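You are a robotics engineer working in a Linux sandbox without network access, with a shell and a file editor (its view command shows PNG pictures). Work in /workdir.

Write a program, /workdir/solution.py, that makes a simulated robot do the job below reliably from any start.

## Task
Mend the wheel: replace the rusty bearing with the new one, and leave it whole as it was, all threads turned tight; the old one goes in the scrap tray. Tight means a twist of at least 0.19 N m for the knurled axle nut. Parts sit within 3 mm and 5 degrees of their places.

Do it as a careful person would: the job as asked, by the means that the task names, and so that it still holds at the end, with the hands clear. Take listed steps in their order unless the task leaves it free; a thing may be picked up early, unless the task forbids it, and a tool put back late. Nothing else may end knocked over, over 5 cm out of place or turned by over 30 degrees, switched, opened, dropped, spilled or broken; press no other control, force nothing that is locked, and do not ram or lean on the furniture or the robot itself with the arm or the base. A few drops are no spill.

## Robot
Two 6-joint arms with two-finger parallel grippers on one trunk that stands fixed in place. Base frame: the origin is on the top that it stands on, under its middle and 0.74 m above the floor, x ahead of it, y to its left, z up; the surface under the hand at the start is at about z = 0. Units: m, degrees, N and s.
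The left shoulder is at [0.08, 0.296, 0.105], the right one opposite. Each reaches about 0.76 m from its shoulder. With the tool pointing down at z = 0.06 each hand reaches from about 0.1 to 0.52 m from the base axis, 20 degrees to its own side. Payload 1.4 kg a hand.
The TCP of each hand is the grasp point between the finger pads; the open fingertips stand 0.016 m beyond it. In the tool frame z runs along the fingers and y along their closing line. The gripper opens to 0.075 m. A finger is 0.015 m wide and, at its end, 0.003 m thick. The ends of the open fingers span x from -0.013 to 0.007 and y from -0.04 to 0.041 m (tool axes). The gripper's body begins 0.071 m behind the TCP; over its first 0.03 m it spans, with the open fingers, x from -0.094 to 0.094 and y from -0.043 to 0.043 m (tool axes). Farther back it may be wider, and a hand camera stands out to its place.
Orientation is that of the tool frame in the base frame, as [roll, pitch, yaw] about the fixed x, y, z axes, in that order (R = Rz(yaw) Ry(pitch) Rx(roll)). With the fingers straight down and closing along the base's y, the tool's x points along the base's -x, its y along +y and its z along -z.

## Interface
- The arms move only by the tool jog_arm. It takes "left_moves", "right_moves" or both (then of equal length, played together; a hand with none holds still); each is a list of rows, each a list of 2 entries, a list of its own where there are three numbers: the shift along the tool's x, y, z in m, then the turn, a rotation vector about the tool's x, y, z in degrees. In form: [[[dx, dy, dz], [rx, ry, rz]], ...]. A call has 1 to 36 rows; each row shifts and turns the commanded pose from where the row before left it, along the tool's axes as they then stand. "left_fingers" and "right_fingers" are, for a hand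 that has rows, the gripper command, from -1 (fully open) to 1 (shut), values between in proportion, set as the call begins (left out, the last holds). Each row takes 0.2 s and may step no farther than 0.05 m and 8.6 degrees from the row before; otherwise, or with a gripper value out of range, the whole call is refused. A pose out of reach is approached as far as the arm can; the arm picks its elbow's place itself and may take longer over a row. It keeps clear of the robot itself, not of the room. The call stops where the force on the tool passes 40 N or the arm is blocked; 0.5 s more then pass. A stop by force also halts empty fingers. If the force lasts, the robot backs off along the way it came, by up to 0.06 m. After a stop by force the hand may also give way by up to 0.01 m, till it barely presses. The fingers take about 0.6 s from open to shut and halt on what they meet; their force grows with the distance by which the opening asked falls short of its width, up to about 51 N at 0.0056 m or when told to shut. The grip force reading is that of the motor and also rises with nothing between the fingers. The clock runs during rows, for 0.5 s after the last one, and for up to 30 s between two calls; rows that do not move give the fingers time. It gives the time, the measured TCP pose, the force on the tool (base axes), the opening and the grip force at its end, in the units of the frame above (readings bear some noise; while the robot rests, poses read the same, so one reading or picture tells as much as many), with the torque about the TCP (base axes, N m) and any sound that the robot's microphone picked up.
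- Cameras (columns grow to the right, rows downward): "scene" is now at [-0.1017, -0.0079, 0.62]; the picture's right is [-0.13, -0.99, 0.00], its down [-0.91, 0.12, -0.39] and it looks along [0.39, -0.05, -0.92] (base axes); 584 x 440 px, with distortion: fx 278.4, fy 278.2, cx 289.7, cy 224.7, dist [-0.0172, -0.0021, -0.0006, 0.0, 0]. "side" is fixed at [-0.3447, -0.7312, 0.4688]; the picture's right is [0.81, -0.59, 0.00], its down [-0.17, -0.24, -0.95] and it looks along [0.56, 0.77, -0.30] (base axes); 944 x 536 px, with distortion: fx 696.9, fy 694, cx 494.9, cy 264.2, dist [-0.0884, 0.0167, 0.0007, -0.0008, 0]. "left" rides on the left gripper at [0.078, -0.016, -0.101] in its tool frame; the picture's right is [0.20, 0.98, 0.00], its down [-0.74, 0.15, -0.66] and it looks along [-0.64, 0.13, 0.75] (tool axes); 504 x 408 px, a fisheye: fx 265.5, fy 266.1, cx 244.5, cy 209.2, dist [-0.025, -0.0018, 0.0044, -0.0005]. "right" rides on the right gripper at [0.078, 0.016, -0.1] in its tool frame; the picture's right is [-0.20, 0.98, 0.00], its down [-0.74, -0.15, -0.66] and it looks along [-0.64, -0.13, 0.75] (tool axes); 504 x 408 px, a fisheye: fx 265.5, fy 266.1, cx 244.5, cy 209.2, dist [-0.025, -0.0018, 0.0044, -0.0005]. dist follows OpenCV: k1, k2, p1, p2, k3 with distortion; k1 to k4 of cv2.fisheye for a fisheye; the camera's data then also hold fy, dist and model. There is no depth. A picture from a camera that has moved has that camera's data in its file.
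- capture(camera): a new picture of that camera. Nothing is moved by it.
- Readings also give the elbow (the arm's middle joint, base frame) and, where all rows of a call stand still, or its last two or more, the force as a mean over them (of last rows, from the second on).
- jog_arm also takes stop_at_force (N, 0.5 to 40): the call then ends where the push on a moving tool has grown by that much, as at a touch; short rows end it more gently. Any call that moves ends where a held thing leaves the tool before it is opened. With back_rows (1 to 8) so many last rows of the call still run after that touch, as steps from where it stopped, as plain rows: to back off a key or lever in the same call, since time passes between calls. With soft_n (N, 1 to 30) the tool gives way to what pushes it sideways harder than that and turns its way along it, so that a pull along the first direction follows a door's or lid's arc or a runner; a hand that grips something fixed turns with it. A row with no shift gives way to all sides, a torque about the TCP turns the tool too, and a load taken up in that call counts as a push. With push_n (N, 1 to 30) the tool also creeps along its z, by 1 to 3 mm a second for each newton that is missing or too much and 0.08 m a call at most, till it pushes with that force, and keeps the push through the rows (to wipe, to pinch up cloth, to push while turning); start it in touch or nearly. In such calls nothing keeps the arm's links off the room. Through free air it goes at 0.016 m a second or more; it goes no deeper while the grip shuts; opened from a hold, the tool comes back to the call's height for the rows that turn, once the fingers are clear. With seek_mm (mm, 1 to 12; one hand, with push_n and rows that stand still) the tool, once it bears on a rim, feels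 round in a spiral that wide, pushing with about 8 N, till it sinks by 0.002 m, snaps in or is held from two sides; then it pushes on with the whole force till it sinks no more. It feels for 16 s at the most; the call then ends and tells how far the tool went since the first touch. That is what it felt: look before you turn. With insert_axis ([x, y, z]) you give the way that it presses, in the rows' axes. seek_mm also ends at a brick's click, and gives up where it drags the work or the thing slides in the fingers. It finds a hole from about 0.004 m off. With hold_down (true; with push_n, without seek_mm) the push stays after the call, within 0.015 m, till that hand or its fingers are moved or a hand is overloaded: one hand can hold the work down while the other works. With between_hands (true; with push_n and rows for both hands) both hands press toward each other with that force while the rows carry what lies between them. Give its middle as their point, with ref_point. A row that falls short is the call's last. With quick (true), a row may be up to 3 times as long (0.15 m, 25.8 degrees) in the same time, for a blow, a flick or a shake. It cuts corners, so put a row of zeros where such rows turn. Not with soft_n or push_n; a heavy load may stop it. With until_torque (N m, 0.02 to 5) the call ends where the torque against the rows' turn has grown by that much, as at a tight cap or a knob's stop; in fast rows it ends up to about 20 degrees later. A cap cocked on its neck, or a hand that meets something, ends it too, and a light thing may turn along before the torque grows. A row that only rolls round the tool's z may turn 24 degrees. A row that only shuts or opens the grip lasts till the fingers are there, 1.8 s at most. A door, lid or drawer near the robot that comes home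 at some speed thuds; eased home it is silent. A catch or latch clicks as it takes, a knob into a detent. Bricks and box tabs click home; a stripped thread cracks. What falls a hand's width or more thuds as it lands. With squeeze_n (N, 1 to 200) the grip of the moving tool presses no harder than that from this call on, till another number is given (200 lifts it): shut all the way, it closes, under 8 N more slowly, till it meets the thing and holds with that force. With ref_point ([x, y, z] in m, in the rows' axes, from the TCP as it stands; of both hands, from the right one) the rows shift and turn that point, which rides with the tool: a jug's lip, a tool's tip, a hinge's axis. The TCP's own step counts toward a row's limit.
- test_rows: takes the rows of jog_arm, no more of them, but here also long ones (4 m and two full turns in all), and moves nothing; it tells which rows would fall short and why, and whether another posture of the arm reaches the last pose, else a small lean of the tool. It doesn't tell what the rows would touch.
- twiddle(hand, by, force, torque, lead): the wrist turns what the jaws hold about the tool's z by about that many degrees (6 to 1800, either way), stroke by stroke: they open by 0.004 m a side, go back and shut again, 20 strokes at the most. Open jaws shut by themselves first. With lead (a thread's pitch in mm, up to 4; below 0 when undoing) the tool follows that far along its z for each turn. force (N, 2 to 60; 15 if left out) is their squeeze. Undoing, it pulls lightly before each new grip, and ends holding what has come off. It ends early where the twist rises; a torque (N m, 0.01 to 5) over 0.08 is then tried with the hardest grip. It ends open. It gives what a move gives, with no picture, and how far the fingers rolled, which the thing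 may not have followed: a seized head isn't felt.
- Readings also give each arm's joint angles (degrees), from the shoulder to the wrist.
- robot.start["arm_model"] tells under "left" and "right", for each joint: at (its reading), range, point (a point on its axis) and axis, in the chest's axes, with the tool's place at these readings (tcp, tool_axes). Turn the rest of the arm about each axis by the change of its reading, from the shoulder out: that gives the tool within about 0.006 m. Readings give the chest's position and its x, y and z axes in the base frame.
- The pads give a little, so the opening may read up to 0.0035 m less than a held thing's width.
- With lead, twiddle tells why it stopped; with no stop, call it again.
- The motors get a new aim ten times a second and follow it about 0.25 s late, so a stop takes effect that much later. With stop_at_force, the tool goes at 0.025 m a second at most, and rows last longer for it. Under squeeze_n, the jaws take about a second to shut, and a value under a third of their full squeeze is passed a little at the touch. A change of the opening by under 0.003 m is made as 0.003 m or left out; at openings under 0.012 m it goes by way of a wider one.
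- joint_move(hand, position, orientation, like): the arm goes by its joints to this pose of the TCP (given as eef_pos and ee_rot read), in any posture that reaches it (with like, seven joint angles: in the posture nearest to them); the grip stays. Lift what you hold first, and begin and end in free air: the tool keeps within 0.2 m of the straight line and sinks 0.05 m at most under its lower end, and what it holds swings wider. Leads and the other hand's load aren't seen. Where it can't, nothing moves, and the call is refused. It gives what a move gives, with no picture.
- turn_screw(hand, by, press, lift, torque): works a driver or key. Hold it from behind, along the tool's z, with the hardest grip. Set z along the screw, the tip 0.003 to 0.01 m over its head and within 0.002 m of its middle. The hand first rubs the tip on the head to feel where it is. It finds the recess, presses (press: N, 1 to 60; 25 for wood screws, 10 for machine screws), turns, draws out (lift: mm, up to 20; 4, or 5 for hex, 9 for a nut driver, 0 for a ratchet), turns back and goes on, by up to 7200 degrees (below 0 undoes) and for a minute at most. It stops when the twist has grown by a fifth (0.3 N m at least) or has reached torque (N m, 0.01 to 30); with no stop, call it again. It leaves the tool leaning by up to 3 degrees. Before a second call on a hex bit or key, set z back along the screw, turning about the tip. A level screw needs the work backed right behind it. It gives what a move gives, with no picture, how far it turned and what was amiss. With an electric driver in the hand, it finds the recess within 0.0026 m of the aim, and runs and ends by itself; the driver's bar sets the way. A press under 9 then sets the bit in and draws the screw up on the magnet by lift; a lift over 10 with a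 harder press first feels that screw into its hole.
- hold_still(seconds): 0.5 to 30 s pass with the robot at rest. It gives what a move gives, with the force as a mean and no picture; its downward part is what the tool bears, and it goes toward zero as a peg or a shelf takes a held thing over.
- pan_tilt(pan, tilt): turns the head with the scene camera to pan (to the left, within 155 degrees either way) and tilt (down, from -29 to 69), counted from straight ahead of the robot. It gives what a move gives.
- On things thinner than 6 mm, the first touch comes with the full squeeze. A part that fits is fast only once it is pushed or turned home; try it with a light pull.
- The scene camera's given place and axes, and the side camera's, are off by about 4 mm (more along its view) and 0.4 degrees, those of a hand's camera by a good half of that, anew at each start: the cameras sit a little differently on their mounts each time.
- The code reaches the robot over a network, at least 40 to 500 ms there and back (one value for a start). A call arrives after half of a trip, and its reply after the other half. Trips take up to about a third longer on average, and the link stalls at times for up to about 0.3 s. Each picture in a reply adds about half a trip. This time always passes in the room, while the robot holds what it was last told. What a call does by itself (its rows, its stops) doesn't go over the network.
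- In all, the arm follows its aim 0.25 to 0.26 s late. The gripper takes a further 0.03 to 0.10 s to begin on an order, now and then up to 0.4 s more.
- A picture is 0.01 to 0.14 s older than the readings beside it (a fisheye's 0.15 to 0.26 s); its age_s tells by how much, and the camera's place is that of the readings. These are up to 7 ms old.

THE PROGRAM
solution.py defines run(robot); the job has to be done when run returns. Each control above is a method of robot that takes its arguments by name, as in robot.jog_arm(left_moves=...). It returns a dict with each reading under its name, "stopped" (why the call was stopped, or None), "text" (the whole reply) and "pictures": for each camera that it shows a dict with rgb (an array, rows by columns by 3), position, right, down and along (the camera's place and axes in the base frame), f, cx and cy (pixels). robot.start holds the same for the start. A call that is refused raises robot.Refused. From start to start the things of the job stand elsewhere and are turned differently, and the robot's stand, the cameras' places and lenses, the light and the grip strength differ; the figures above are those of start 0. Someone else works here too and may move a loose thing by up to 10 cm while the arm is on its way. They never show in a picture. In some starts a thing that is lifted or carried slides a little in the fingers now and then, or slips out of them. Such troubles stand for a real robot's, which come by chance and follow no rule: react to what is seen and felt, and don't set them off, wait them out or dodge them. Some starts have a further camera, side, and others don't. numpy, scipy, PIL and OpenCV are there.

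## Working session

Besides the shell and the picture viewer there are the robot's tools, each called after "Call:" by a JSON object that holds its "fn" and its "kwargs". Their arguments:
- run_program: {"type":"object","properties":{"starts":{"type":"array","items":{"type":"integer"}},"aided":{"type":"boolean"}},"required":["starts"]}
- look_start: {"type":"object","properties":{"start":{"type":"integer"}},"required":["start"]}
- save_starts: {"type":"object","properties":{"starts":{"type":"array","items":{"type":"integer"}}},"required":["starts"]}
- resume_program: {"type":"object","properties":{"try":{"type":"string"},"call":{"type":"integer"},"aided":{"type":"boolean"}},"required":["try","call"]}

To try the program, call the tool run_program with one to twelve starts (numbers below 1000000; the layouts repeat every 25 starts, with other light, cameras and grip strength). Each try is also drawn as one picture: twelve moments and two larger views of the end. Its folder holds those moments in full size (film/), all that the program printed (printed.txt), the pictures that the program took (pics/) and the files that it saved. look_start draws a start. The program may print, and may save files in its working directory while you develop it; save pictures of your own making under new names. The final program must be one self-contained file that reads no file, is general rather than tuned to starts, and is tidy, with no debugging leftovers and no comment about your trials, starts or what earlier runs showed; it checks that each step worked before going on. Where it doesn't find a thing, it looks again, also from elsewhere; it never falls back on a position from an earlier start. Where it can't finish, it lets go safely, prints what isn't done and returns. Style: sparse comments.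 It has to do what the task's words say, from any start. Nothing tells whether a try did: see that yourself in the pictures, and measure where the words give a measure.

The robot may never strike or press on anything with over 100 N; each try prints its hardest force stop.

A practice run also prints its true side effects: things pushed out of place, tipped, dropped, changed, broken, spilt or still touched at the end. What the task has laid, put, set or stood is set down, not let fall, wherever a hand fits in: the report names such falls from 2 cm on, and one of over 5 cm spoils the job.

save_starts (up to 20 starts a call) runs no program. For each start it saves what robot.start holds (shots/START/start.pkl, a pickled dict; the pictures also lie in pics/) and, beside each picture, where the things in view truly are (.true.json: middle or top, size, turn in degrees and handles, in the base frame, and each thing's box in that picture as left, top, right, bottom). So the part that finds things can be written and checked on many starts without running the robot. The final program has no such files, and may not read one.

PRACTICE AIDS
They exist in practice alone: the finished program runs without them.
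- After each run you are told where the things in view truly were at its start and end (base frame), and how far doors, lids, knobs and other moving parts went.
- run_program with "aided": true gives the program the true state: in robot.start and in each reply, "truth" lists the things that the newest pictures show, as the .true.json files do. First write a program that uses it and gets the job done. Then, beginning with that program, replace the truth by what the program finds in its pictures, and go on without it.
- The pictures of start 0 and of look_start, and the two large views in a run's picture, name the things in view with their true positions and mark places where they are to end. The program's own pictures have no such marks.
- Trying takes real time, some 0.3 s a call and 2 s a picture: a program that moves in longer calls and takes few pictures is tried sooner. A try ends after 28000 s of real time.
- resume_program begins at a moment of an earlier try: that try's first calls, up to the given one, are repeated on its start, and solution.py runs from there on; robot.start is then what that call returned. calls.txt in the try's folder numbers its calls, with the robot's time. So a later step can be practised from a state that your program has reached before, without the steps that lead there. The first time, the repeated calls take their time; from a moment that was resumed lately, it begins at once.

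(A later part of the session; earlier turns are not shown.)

Call:
{"fn": "run_program", "kwargs": {"starts": [418,300,302,304,306,309,311,313,315,319,321,324]}}

```text
start 418: the program ran to its end; ended at 1116 s after 709 calls; force stops 0; side effects: none; picture: runs/087_start418/film.png
truly, at the start (base frame, m): bearing middle [0.004, -0.213, 0.008], turned 171.0 degrees; sack truck wheel middle [0.165, 0.0, 0.071], turned -90.0 degrees; bearing middle [0.165, 0.0, 0.1], turned -90.0 degrees; spacer collar middle [0.165, 0.0, 0.113], turned -90.0 degrees; knurled axle nut middle [0.165, 0.0, 0.127], turned -90.0 degrees; hub cap middle [0.165, 0.0, 0.144], turned -90.0 degrees; scrap tray inside top [0.26, -0.27, 0.004], turned -90.0 degrees; scrap tray middle [0.26, -0.27, 0.018], turned -90.0 degrees; leaflet middle [0.366, 0.089, 0.133], turned -91.0 degrees; bolt keep middle [0.315, 0.7, 0.012], turned -86.0 degrees; deadbolt middle [0.665, -0.06, 0.01], turned -11.0 degrees; door key middle [0.429, 0.785, 0.042], turned -90.0 degrees; way bar (green end pushed in: it drives in; red: o middle [0.514, 0.763, 0.108], slid to 0.005 (shut -0.005, open 0.005)
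truly, at the end (base frame, m): bearing middle [0.165, 0.0, 0.042], turned -43.0 degrees; sack truck wheel middle [0.165, 0.0, 0.071], turned -91.0 degrees; bearing middle [0.165, 0.0, 0.1], turned -90.0 degrees; spacer collar middle [0.165, 0.0, 0.113], turned -91.0 degrees; knurled axle nut middle [0.165, 0.0, 0.127], turned -107.0 degrees; hub cap middle [0.165, 0.0, 0.144], turned -90.0 degrees; rusty bearing middle [0.258, -0.269, 0.012], turned -36.0 degrees; scrap tray inside top [0.26, -0.27, 0.004], turned -90.0 degrees; scrap tray middle [0.26, -0.27, 0.018], turned -90.0 degrees; bolt keep middle [0.315, 0.7, 0.012], turned -86.0 degrees; leaflet middle [0.366, 0.089, 0.133], turned -91.0 degrees; lock cover middle [0.305, 0.84, 0.007], turned -90.0 degrees
truly, parts that move: way bar (green end pushed in: it drives in; red: o slides from -5 (shut) to 5 (open) mm: 5 at the start, 5 to 5 on the way, 5 at the end; electric cross screwdriver shaft turns from 0 (shut) to 360 (open) degrees: -0 at the start, -0 to -0 on the way, -0 at the end
The nut stands firm at a twist of 0.64 N m.
The wheel is mended.

start 300: the program ran to its end; ended at 1103 s after 531 calls; force stops 0; side effects: none; picture: runs/087_start300/film.png
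truly, at the start (base frame, m): bearing middle [0.041, -0.127, 0.008], turned -161.0 degrees; sack truck wheel middle [0.165, 0.05, 0.071], turned -90.0 degrees; bearing middle [0.165, 0.05, 0.1], turned -90.0 degrees; spacer collar middle [0.165, 0.05, 0.113], turned -90.0 degrees; knurled axle nut middle [0.165, 0.05, 0.127], turned -90.0 degrees; hub cap middle [0.165, 0.05, 0.144], turned -90.0 degrees; scrap tray inside top [0.26, -0.22, 0.004], turned -90.0 degrees; leaflet middle [0.398, 0.096, 0.133], turned -91.0 degrees; scrap tray middle [0.26, -0.22, 0.018], turned -90.0 degrees; deadbolt middle [0.665, -0.01, 0.01], turned -11.0 degrees
truly, at the end (base frame, m): bearing middle [0.165, 0.05, 0.042], turned 140.0 degrees; sack truck wheel middle [0.165, 0.05, 0.071], turned -89.0 degrees; bearing middle [0.165, 0.05, 0.1], turned -70.0 degrees; spacer collar middle [0.165, 0.05, 0.113], turned -89.0 degrees; knurled axle nut middle [0.165, 0.05, 0.127], turned -22.0 degrees; hub cap middle [0.165, 0.05, 0.144], turned -90.0 degrees; rusty bearing middle [0.252, -0.222, 0.012], turned -42.0 degrees; scrap tray inside top [0.26, -0.22, 0.004], turned -90.0 degrees; scrap tray middle [0.26, -0.22, 0.018], turned -90.0 degrees; bolt keep middle [0.315, 0.75, 0.012], turned -86.0 degrees; leaflet middle [0.398, 0.096, 0.133], turned -91.0 degrees
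truly, parts that move: way bar (green end pushed in: it drives in; red: o slides from -5 (shut) to 5 (open) mm: 5 at the start, 5 to 5 on the way, 5 at the end; electric cross screwdriver shaft turns from 0 (shut) to 360 (open) degrees: -0 at the start, -0 to -0 on the way, -0 at the end
The nut stands firm at a twist of 0.67 N m.
The wheel is mended.

start 302: the program ran to its end; ended at 997 s after 517 calls; force stops 0; side effects: none; picture: runs/087_start302/film.png
truly, at the start (base frame, m): bearing middle [0.111, -0.098, 0.008], turned -143.0 degrees; sack truck wheel middle [0.165, 0.05, 0.071], turned -90.0 degrees; bearing middle [0.165, 0.05, 0.1], turned -90.0 degrees; spacer collar middle [0.165, 0.05, 0.113], turned -90.0 degrees; knurled axle nut middle [0.165, 0.05, 0.127], turned -90.0 degrees; hub cap middle [0.165, 0.05, 0.144], turned -90.0 degrees; scrap tray inside top [0.26, -0.22, 0.004], turned -90.0 degrees; scrap tray middle [0.26, -0.22, 0.018], turned -90.0 degrees; leaflet middle [0.466, 0.005, 0.133], turned -87.0 degrees
truly, at the end (base frame, m): bearing middle [0.165, 0.05, 0.042], turned 147.0 degrees; sack truck wheel middle [0.165, 0.05, 0.071], turned -85.0 degrees; bearing middle [0.165, 0.05, 0.1], turned -90.0 degrees; spacer collar middle [0.165, 0.05, 0.113], turned -90.0 degrees; knurled axle nut middle [0.165, 0.05, 0.127], turned -89.0 degrees; hub cap middle [0.165, 0.05, 0.144], turned -87.0 degrees; rusty bearing middle [0.261, -0.221, 0.012], turned -37.0 degrees; scrap tray inside top [0.26, -0.22, 0.004], turned -90.0 degrees; scrap tray middle [0.26, -0.22, 0.018], turned -90.0 degrees; bolt keep middle [0.315, 0.75, 0.012], turned -86.0 degrees; leaflet middle [0.466, 0.005, 0.133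], turned -87.0 degrees
truly, parts that move: way bar (green end pushed in: it drives in; red: o slides from -5 (shut) to 5 (open) mm: 5 at the start, 5 to 5 on the way, 5 at the end; electric cross screwdriver shaft turns from 0 (shut) to 360 (open) degrees: -0 at the start, -0 to -0 on the way, -0 at the end
wheel: the wheel slipped out
The nut stands firm at a twist of 0.70 N m.
The wheel is mended.

start 304: the program ran to its end; ended at 1101 s after 530 calls; force stops 0; side effects: none; picture: runs/087_start304/film.png
truly, at the start (base frame, m): bearing middle [0.198, -0.062, 0.008], turned 34.0 degrees; sack truck wheel middle [0.165, 0.05, 0.071], turned -90.0 degrees; bearing middle [0.165, 0.05, 0.1], turned -90.0 degrees; spacer collar middle [0.165, 0.05, 0.113], turned -90.0 degrees; knurled axle nut middle [0.165, 0.05, 0.127], turned -90.0 degrees; hub cap middle [0.165, 0.05, 0.144], turned -90.0 degrees; scrap tray inside top [0.26, -0.22, 0.004], turned -90.0 degrees; scrap tray middle [0.26, -0.22, 0.018], turned -90.0 degrees; leaflet middle [0.443, 0.101, 0.133], turned -77.0 degrees; deadbolt middle [0.665, -0.01, 0.01], turned -11.0 degrees
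truly, at the end (base frame, m): bearing middle [0.165, 0.05, 0.042], turned 0.0 degrees; sack truck wheel middle [0.165, 0.05, 0.071], turned -90.0 degrees; bearing middle [0.165, 0.05, 0.1], turned -90.0 degrees; spacer collar middle [0.165, 0.05, 0.113], turned -90.0 degrees; knurled axle nut middle [0.165, 0.05, 0.127], turned -85.0 degrees; hub cap middle [0.165, 0.05, 0.144], turned -90.0 degrees; rusty bearing middle [0.255, -0.224, 0.012], turned -43.0 degrees; scrap tray inside top [0.26, -0.22, 0.004], turned -90.0 degrees; scrap tray middle [0.26, -0.22, 0.018], turned -90.0 degrees; bolt keep middle [0.315, 0.75, 0.012], turned -86.0 degrees
truly, parts that move: way bar (green end pushed in: it drives in; red: o slides from -5 (shut) to 5 (open) mm: 5 at the start, 5 to 5 on the way, 5 at the end; electric cross screwdriver shaft turns from 0 (shut) to 360 (open) degrees: -0 at the start, -0 to -0 on the way, -0 at the end
The nut stands firm at a twist of 0.68 N m.
The wheel is mended.

start 306: the program ran to its end; ended at 1020 s after 504 calls; force stops 0; side effects: none; picture: runs/087_start306/film.png
truly, at the start (base frame, m): bearing middle [0.245, -0.038, 0.008], turned -126.0 degrees; sack truck wheel middle [0.165, 0.05, 0.071], turned -90.0 degrees; bearing middle [0.165, 0.05, 0.1], turned -90.0 degrees; spacer collar middle [0.165, 0.05, 0.113], turned -90.0 degrees; knurled axle nut middle [0.165, 0.05, 0.127], turned -90.0 degrees; hub cap middle [0.165, 0.05, 0.144], turned -90.0 degrees; scrap tray inside top [0.26, -0.22, 0.004], turned -90.0 degrees; scrap tray middle [0.26, -0.22, 0.018], turned -90.0 degrees; leaflet middle [0.459, 0.046, 0.133], turned -94.0 degrees; deadbolt middle [0.665, -0.01, 0.01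], turned -11.0 degrees
truly, at the end (base frame, m): bearing middle [0.165, 0.05, 0.042], turned -117.0 degrees; sack truck wheel middle [0.165, 0.05, 0.071], turned -89.0 degrees; bearing middle [0.165, 0.05, 0.1], turned -80.0 degrees; spacer collar middle [0.165, 0.05, 0.113], turned -89.0 degrees; knurled axle nut middle [0.165, 0.05, 0.127], turned 7.0 degrees; hub cap middle [0.165, 0.05, 0.144], turned -89.0 degrees; rusty bearing middle [0.261, -0.219, 0.012], turned -131.0 degrees; scrap tray inside top [0.26, -0.22, 0.004], turned -90.0 degrees; scrap tray middle [0.26, -0.22, 0.018], turned -90.0 degrees; bolt keep middle [0.315, 0.75, 0.012], turned -86.0 degrees; leaflet middle [0.459, 0.046, 0.133], turned -94.0 degrees
truly, parts that move: way bar (green end pushed in: it drives in; red: o slides from -5 (shut) to 5 (open) mm: 5 at the start, 5 to 5 on the way, 5 at the end; electric cross screwdriver shaft turns from 0 (shut) to 360 (open) degrees: -0 at the start, -0 to -0 on the way, -0 at the end
The nut stands firm at a twist of 0.67 N m.
The wheel is mended.

start 309: the program ran to its end; ended at 1022 s after 497 calls; force stops 0; side effects: none; picture: runs/087_start309/film.png
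truly, at the start (base frame, m): bearing middle [0.169, -0.07, 0.008], turned -69.0 degrees; sack truck wheel middle [0.165, 0.05, 0.071], turned -90.0 degrees; bearing middle [0.165, 0.05, 0.1], turned -90.0 degrees; spacer collar middle [0.165, 0.05, 0.113], turned -90.0 degrees; knurled axle nut middle [0.165, 0.05, 0.127], turned -90.0 degrees; hub cap middle [0.165, 0.05, 0.144], turned -90.0 degrees; scrap tray inside top [0.26, -0.22, 0.004], turned -90.0 degrees; scrap tray middle [0.26, -0.22, 0.018], turned -90.0 degrees; leaflet middle [0.436, 0.118, 0.133], turned -84.0 degrees; deadbolt middle [0.665, -0.01, 0.01], turned -11.0 degrees
truly, at the end (base frame, m): bearing middle [0.165, 0.05, 0.042], turned -119.0 degrees; sack truck wheel middle [0.165, 0.049, 0.071], turned -89.0 degrees; bearing middle [0.165, 0.05, 0.1], turned -89.0 degrees; spacer collar middle [0.165, 0.05, 0.113], turned -89.0 degrees; knurled axle nut middle [0.165, 0.05, 0.127], turned -20.0 degrees; hub cap middle [0.165, 0.05, 0.144], turned -90.0 degrees; rusty bearing middle [0.261, -0.219, 0.012], turned -41.0 degrees; scrap tray inside top [0.26, -0.22, 0.004], turned -90.0 degrees; scrap tray middle [0.26, -0.22, 0.018], turned -90.0 degrees; bolt keep middle [0.315, 0.75, 0.012], turned -86.0 degrees
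truly, parts that move: way bar (green end pushed in: it drives in; red: o slides from -5 (shut) to 5 (open) mm: 5 at the start, 5 to 5 on the way, 5 at the end; electric cross screwdriver shaft turns from 0 (shut) to 360 (open) degrees: -0 at the start, -0 to -0 on the way, -0 at the end
The nut stands firm at a twist of 0.71 N m.
The wheel is mended.

start 311: the program ran to its end; ended at 1123 s after 533 calls; force stops 0; side effects: none; picture: runs/087_start311/film.png
truly, at the start (base frame, m): bearing middle [0.249, -0.055, 0.008], turned -153.0 degrees; sack truck wheel middle [0.165, 0.05, 0.071], turned -90.0 degrees; bearing middle [0.165, 0.05, 0.1], turned -90.0 degrees; spacer collar middle [0.165, 0.05, 0.113], turned -90.0 degrees; knurled axle nut middle [0.165, 0.05, 0.127], turned -90.0 degrees; hub cap middle [0.165, 0.05, 0.144], turned -90.0 degrees; scrap tray inside top [0.26, -0.22, 0.004], turned -90.0 degrees; scrap tray middle [0.26, -0.22, 0.018], turned -90.0 degrees; leaflet middle [0.429, 0.111, 0.133], turned -99.0 degrees; deadbolt middle [0.665, -0.01, 0.01], turned -11.0 degrees
truly, at the end (base frame, m): bearing middle [0.165, 0.05, 0.042], turned -21.0 degrees; sack truck wheel middle [0.165, 0.05, 0.071], turned -89.0 degrees; bearing middle [0.165, 0.05, 0.1], turned -90.0 degrees; spacer collar middle [0.165, 0.05, 0.113], turned -90.0 degrees; knurled axle nut middle [0.165, 0.05, 0.127], turned -26.0 degrees; hub cap middle [0.165, 0.05, 0.144], turned -89.0 degrees; rusty bearing middle [0.258, -0.222, 0.012], turned -41.0 degrees; scrap tray inside top [0.26, -0.22, 0.004], turned -90.0 degrees; scrap tray middle [0.26, -0.22, 0.018], turned -90.0 degrees; bolt keep middle [0.315, 0.75, 0.012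], turned -86.0 degrees
truly, parts that move: way bar (green end pushed in: it drives in; red: o slides from -5 (shut) to 5 (open) mm: 5 at the start, 5 to 5 on the way, 5 at the end; electric cross screwdriver shaft turns from 0 (shut) to 360 (open) degrees: -0 at the start, -0 to -0 on the way, -0 at the end
The nut stands firm at a twist of 0.62 N m.
The wheel is mended.

start 313: the program ran to its end; ended at 1314 s after 589 calls; force stops 0; side effects: none; picture: runs/087_start313/film.png
truly, at the start (base frame, m): bearing middle [0.028, -0.146, 0.008], turned -109.0 degrees; sack truck wheel middle [0.165, -0.05, 0.071], turned -90.0 degrees; bearing middle [0.165, -0.05, 0.1], turned -90.0 degrees; spacer collar middle [0.165, -0.05, 0.113], turned -90.0 degrees; knurled axle nut middle [0.165, -0.05, 0.127], turned -90.0 degrees; hub cap middle [0.165, -0.05, 0.144], turned -90.0 degrees; scrap tray inside top [0.26, -0.32, 0.004], turned -90.0 degrees; scrap tray middle [0.26, -0.32, 0.018], turned -90.0 degrees; leaflet middle [0.435, 0.033, 0.133], turned -109.0 degrees; deadbolt middle [0.665, -0.11, 0.01], turned -11.0 degrees; bolt keep middle [0.315, 0.65, 0.012], turned -86.0 degrees; way bar (green end pushed in: it drives in; red: o middle [0.514, 0.713, 0.108], slid to 0.005 (shut -0.005, open 0.005); electric cross screwdriver middle [0.519, 0.713, 0.159], turned -90.0 degrees; electric cross screwdriver shaft middle [0.52, 0.713, 0.055], turned to -0.0 degrees (shut 0.0, open 360.0); door key middle [0.429, 0.735, 0.042], turned -90.0 degrees
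truly, at the end (base frame, m): bearing middle [0.165, -0.05, 0.042], turned 29.0 degrees; sack truck wheel middle [0.165, -0.05, 0.071], turned -82.0 degrees; bearing middle [0.165, -0.05, 0.1], turned -88.0 degrees; spacer collar middle [0.165, -0.05, 0.113], turned -90.0 degrees; knurled axle nut middle [0.165, -0.05, 0.127], turned -84.0 degrees; hub cap middle [0.165, -0.05, 0.144], turned -89.0 degrees; rusty bearing middle [0.256, -0.323, 0.012], turned -24.0 degrees; scrap tray inside top [0.26, -0.32, 0.004], turned -90.0 degrees; scrap tray middle [0.26, -0.32, 0.018], turned -90.0 degrees; bolt keep middle [0.315, 0.65, 0.012], turned -86.0 degrees; leaflet middle [0.435, 0.033, 0.133], turned -109.0 degrees; lock cover middle [0.305, 0.79, 0.007], turned -90.0 degrees; electric cross screwdriver middle [0.519, 0.713, 0.159], turned -90.0 degrees; way bar (green end pushed in: it drives in; red: o middle [0.514, 0.713, 0.108], slid to 0.005 (shut -0.005, open 0.005); square spindle middle [0.425, 0.78, 0.033], turned -90.0 degrees
truly, parts that move: way bar (green end pushed in: it drives in; red: o slides from -5 (shut) to 5 (open) mm: 5 at the start, 5 to 5 on the way, 5 at the end; electric cross screwdriver shaft turns from 0 (shut) to 360 (open) degrees: -0 at the start, -0 to -0 on the way, -0 at the end
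The nut stands firm at a twist of 0.64 N m.
The wheel is mended.

start 315: the program ran to its end; ended at 998 s after 489 calls; force stops 0; side effects: none; picture: runs/087_start315/film.png
truly, at the start (base frame, m): bearing middle [0.133, -0.099, 0.008], turned -135.0 degrees; sack truck wheel middle [0.165, 0.05, 0.071], turned -90.0 degrees; bearing middle [0.165, 0.05, 0.1], turned -90.0 degrees; spacer collar middle [0.165, 0.05, 0.113], turned -90.0 degrees; knurled axle nut middle [0.165, 0.05, 0.127], turned -90.0 degrees; hub cap middle [0.165, 0.05, 0.144], turned -90.0 degrees; scrap tray inside top [0.26, -0.22, 0.004], turned -90.0 degrees; scrap tray middle [0.26, -0.22, 0.018], turned -90.0 degrees; leaflet middle [0.488, 0.015, 0.133], turned -90.0 degrees
truly, at the end (base frame, m): bearing middle [0.165, 0.05, 0.042], turned 159.0 degrees; sack truck wheel middle [0.166, 0.05, 0.071], turned -90.0 degrees; bearing middle [0.165, 0.05, 0.1], turned -91.0 degrees; spacer collar middle [0.165, 0.05, 0.113], turned -91.0 degrees; knurled axle nut middle [0.165, 0.05, 0.127], turned -57.0 degrees; hub cap middle [0.165, 0.05, 0.144], turned -91.0 degrees; rusty bearing middle [0.26, -0.224, 0.012], turned -41.0 degrees; scrap tray inside top [0.26, -0.22, 0.004], turned -90.0 degrees; scrap tray middle [0.26, -0.22, 0.018], turned -90.0 degrees; bolt keep middle [0.315, 0.75, 0.012], turned -86.0 degrees; leaflet middle [0.488, 0.015, 0.133], turned -90.0 degrees
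truly, parts that move: way bar (green end pushed in: it drives in; red: o slides from -5 (shut) to 5 (open) mm: 5 at the start, 5 to 5 on the way, 5 at the end; electric cross screwdriver shaft turns from 0 (shut) to 360 (open) degrees: -0 at the start, -0 to -0 on the way, -0 at the end
The nut stands firm at a twist of 0.72 N m.
The wheel is mended.

start 319: the program ran to its end; ended at 1081 s after 530 calls; force stops 0; side effects: none; picture: runs/087_start319/film.png
truly, at the start (base frame, m): bearing middle [0.116, -0.018, 0.008], turned 152.0 degrees; sack truck wheel middle [0.165, 0.1, 0.071], turned -90.0 degrees; bearing middle [0.165, 0.1, 0.1], turned -90.0 degrees; spacer collar middle [0.165, 0.1, 0.113], turned -90.0 degrees; knurled axle nut middle [0.165, 0.1, 0.127], turned -90.0 degrees; hub cap middle [0.165, 0.1, 0.144], turned -90.0 degrees; scrap tray inside top [0.26, -0.17, 0.004], turned -90.0 degrees; leaflet middle [0.396, 0.149, 0.133], turned -99.0 degrees; scrap tray middle [0.26, -0.17, 0.018], turned -90.0 degrees
truly, at the end (base frame, m): bearing middle [0.165, 0.1, 0.042], turned 100.0 degrees; sack truck wheel middle [0.165, 0.1, 0.071], turned -91.0 degrees; bearing middle [0.165, 0.1, 0.1], turned -102.0 degrees; spacer collar middle [0.165, 0.1, 0.113], turned -92.0 degrees; knurled axle nut middle [0.165, 0.1, 0.127], turned -79.0 degrees; hub cap middle [0.165, 0.1, 0.144], turned -91.0 degrees; rusty bearing middle [0.259, -0.173, 0.012], turned -43.0 degrees; scrap tray inside top [0.26, -0.17, 0.004], turned -90.0 degrees; scrap tray middle [0.26, -0.17, 0.018], turned -90.0 degrees; bolt keep middle [0.315, 0.8, 0.012], turned -86.0 degrees; leaflet middle [0.396, 0.149, 0.133], turned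 -99.0 degrees
truly, parts that move: way bar (green end pushed in: it drives in; red: o slides from -5 (shut) to 5 (open) mm: 5 at the start, 5 to 5 on the way, 5 at the end; electric cross screwdriver shaft turns from 0 (shut) to 360 (open) degrees: -0 at the start, -0 to -0 on the way, -0 at the end
wheel: the wheel slipped out
The nut stands firm at a twist of 0.77 N m.
The wheel is mended.

start 321: the program ran to its end; ended at 1040 s after 532 calls; force stops 0; side effects: none; picture: runs/087_start321/film.png
truly, at the start (base frame, m): bearing middle [0.182, -0.126, 0.008], turned 97.0 degrees; sack truck wheel middle [0.165, 0.0, 0.071], turned -90.0 degrees; bearing middle [0.165, 0.0, 0.1], turned -90.0 degrees; spacer collar middle [0.165, 0.0, 0.113], turned -90.0 degrees; knurled axle nut middle [0.165, 0.0, 0.127], turned -90.0 degrees; hub cap middle [0.165, 0.0, 0.144], turned -90.0 degrees; scrap tray inside top [0.26, -0.27, 0.004], turned -90.0 degrees; scrap tray middle [0.26, -0.27, 0.018], turned -90.0 degrees; leaflet middle [0.446, 0.089, 0.133], turned -87.0 degrees; deadbolt middle [0.665, -0.06, 0.01], turned -11.0 degrees; bolt keep middle [0.315, 0.7, 0.012], turned -86.0 degrees
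truly, at the end (base frame, m): bearing middle [0.165, 0.0, 0.042], turned -121.0 degrees; sack truck wheel middle [0.164, -0.001, 0.071], turned -89.0 degrees; bearing middle [0.165, 0.0, 0.1], turned -90.0 degrees; spacer collar middle [0.165, 0.0, 0.113], turned -90.0 degrees; knurled axle nut middle [0.165, 0.0, 0.127], turned -8.0 degrees; hub cap middle [0.165, 0.0, 0.144], turned -89.0 degrees; rusty bearing middle [0.252, -0.275, 0.012], turned -37.0 degrees; scrap tray inside top [0.26, -0.27, 0.004], turned -90.0 degrees; scrap tray middle [0.26, -0.27, 0.018], turned -90.0 degrees; bolt keep middle [0.315, 0.7, 0.012], turned -86.0 degrees; door key middle [0.429, 0.785, 0.042], turned -90.0 degrees; lock cover middle [0.305, 0.84, 0.007], turned -90.0 degrees; leaflet middle [0.446, 0.089, 0.133], turned -87.0 degrees
truly, parts that move: way bar (green end pushed in: it drives in; red: o slides from -5 (shut) to 5 (open) mm: 5 at the start, 5 to 5 on the way, 5 at the end; electric cross screwdriver shaft turns from 0 (shut) to 360 (open) degrees: -0 at the start, -0 to -0 on the way, -0 at the end
The nut stands firm at a twist of 0.73 N m.
The wheel is mended.

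start 324: the program ran to its end; ended at 1085 s after 548 calls; force stops 0; side effects: none; picture: runs/087_start324/film.png
truly, at the start (base frame, m): bearing middle [0.133, -0.077, 0.008], turned -75.0 degrees; sack truck wheel middle [0.165, 0.05, 0.071], turned -90.0 degrees; bearing middle [0.165, 0.05, 0.1], turned -90.0 degrees; spacer collar middle [0.165, 0.05, 0.113], turned -90.0 degrees; knurled axle nut middle [0.165, 0.05, 0.127], turned -90.0 degrees; hub cap middle [0.165, 0.05, 0.144], turned -90.0 degrees; scrap tray inside top [0.26, -0.22, 0.004], turned -90.0 degrees; scrap tray middle [0.26, -0.22, 0.018], turned -90.0 degrees; leaflet middle [0.421, 0.12, 0.133], turned -96.0 degrees; deadbolt middle [0.665, -0.01, 0.01], turned -11.0 degrees
truly, at the end (base frame, m): bearing middle [0.165, 0.05, 0.042], turned -125.0 degrees; sack truck wheel middle [0.165, 0.05, 0.071], turned -90.0 degrees; bearing middle [0.165, 0.05, 0.1], turned -101.0 degrees; spacer collar middle [0.165, 0.05, 0.113], turned -88.0 degrees; knurled axle nut middle [0.165, 0.05, 0.127], turned -38.0 degrees; hub cap middle [0.165, 0.05, 0.144], turned -141.0 degrees; rusty bearing middle [0.253, -0.224, 0.012], turned -42.0 degrees; scrap tray inside top [0.26, -0.22, 0.004], turned -90.0 degrees; scrap tray middle [0.26, -0.22, 0.018], turned -90.0 degrees; bolt keep middle [0.315, 0.75, 0.012], turned -86.0 degrees
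truly, parts that move: way bar (green end pushed in: it drives in; red: o slides from -5 (shut) to 5 (open) mm: 5 at the start, 5 to 5 on the way, 5 at the end; electric cross screwdriver shaft turns from 0 (shut) to 360 (open) degrees: -0 at the start, -0 to -0 on the way, -0 at the end
new bearing: the new bearing slipped out
The nut stands firm at a twist of 0.63 N m.
The wheel is mended.
```

```bash
cd /workdir; cmp solution.py old/final_087.py && cmp solution.py runs/087_start324/solution.py && echo same; python3 - <<'E'
from PIL import Image, ImageDraw
S=[418,300,302,304,306,309,311,313,315,319,321,324]
m=Image.new('RGB',(4*400,3*300))
for i,s in enumerate(S):
    im=Image.open(f'runs/087_start{s}/film.png').convert('RGB'); w,h=im.size
    im=im.crop((54,600,586,1000)).resize((400,300)); ImageDraw.Draw(im).text((4,4),str(s),fill='white'); m.paste(im,(400*(i%4),300*(i//4)))
m.save('m.png')
E
for s in 302 319 324; do echo $s; ls runs/087_start$s/pics | grep png | sed 's/.png//' | tr '\n' ' '; echo; done
```

```text
same
302
000_left 000_right 000_scene 000_side 006_left 012_right 017_scene 021_right 022_right 025_right 032_left 033_left 036_left 040_left 045_left 046_left 048_left 053_left 057_left 065_left 070_left 071_left 074_left 170_left 173_left 181_left 185_left 186_left 189_left 193_left 196_left 203_left 207_left 208_left 210_left 215_left 218_left 226_left 230_left 231_left 233_left 244_left 247_left 248_left 250_left 254_left 258_left 264_left 274_right 275_right 278_right 282_right 285_right 294_right 295_right 301_right 304_right 308_right 312_right 329_right 338_left 340_left 345_left 348_left 364_left 371_left 374_left 378_left 382_left 384_left 398_left 406_left 409_left 413_left 416_left 418_left 429_left 436_left 439_left 443_left 446_left 448_left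 541_left 548_left 551_left 555_left 559_left 561_left 568_left 
319
000_left 000_right 000_scene 000_side 006_left 012_right 017_scene 021_right 022_right 025_right 032_left 033_left 036_left 040_left 045_left 046_left 048_left 053_left 057_left 064_left 070_left 071_left 073_left 183_left 186_left 193_left 197_left 198_left 200_left 205_left 208_left 215_left 219_left 220_left 222_left 226_left 230_left 236_left 240_left 241_left 244_left 254_left 257_left 258_left 260_left 265_left 268_left 275_left 285_right 286_right 288_right 293_right 296_right 303_right 304_right 311_right 314_right 318_right 321_right 340_right 350_left 352_left 356_left 360_left 377_left 384_left 387_left 391_left 394_left 397_left 409_left 417_left 420_left 424_left 427_left 429_left 440_left 447_left 450_left 454_left 457_left 459_left 555_left 562_left 565_left 569_left 572_left 574_left 582_left 
324
000_left 000_right 000_scene 000_side 005_left 011_right 016_scene 020_right 021_right 024_right 031_left 032_left 035_left 039_left 044_left 045_left 047_left 052_left 056_left 064_left 070_left 071_left 073_left 183_left 186_left 194_left 198_left 199_left 201_left 206_left 209_left 216_left 220_left 221_left 223_left 227_left 231_left 238_left 242_left 243_left 246_left 250_left 253_left 260_left 270_right 271_right 273_right 278_right 281_right 288_right 289_right 296_right 299_right 309_right 313_right 316_right 317_right 322_right 326_right 330_right 333_right 352_right 362_left 364_left 368_left 371_left 387_left 394_left 398_left 402_left 405_left 407_left 420_left 427_left 430_left 434_left 437_left 439_left 450_left 457_left 460_left 465_left 468_left 470_left 566_left 573_left 578_left 581_left 585_left 588_left 591_left 600_left 
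```

View /workdir/m.png

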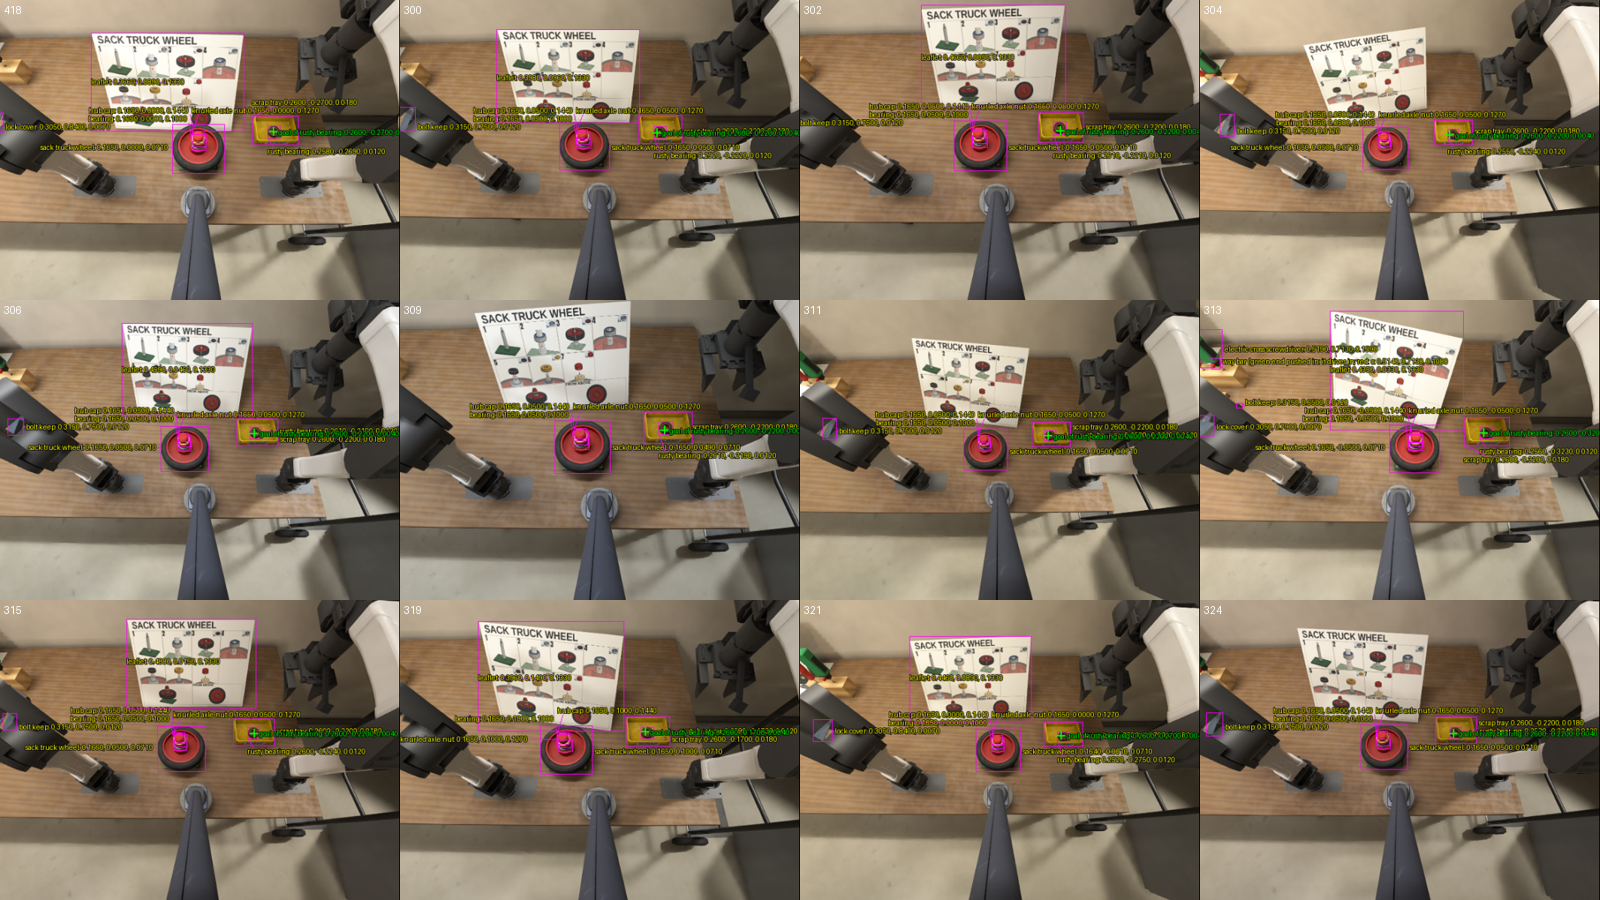

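```bash
cd /workdir; python3 - <<'E'
from PIL import Image, ImageDraw
R=[(302,['231_left','233_left','244_left','247_left','254_left']),(319,['241_left','244_left','254_left','257_left','265_left']),(324,['299_right','309_right','313_right','316_right','317_right'])]
m=Image.new('RGB',(5*320,3*260))
for r,(s,fs) in enumerate(R):
    for c,f in enumerate(fs):
        im=Image.open(f'runs/087_start{s}/pics/{f}.png').convert('RGB').resize((320,260)); ImageDraw.Draw(im).text((4,4),f'{s} {f}',fill='yellow'); m.paste(im,(320*c,260*r))
m.save('m2.png')
E
```

```text
(no output)
```

View /workdir/m2.png

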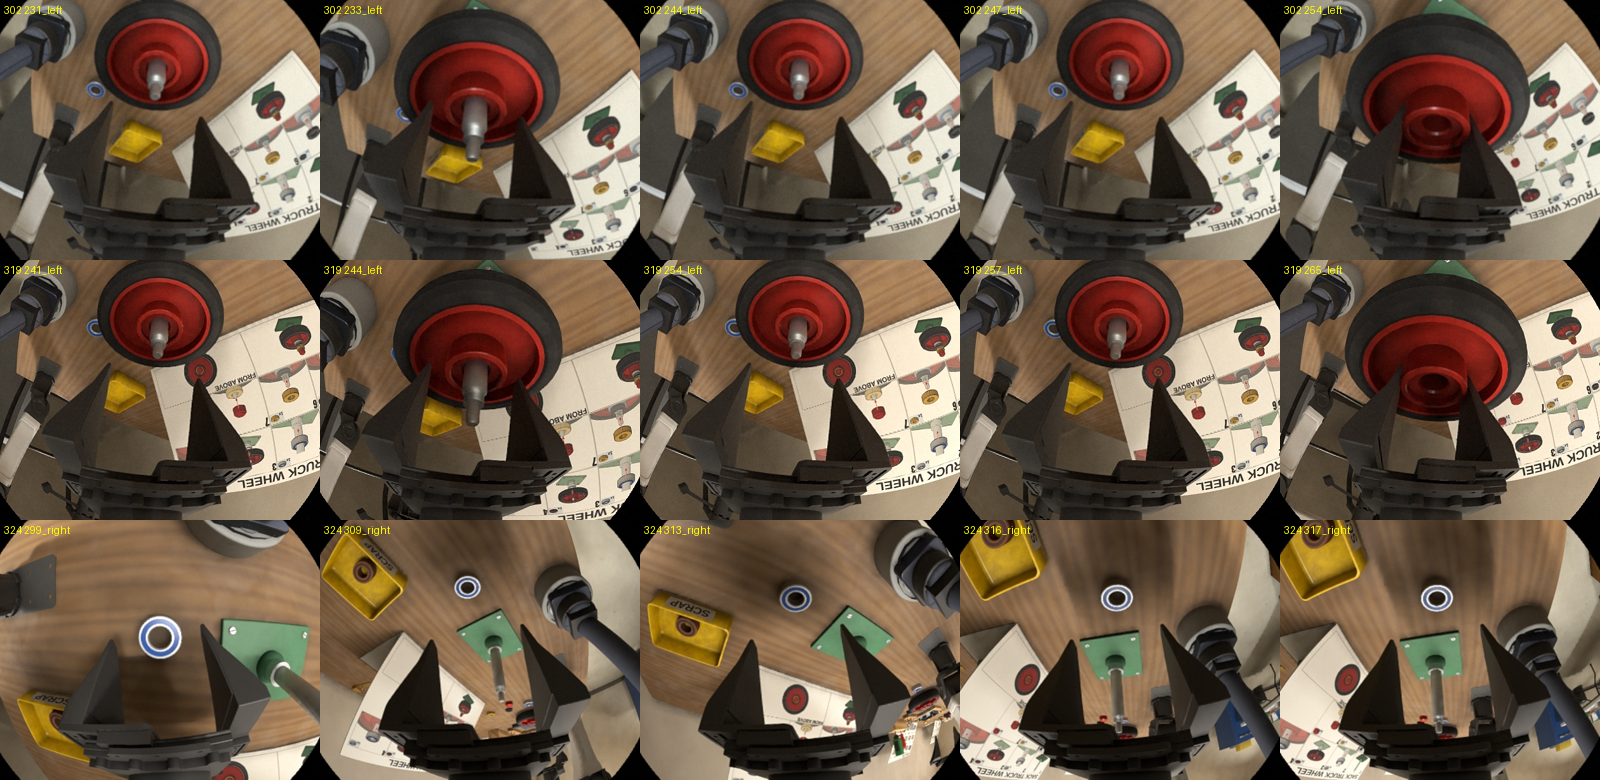

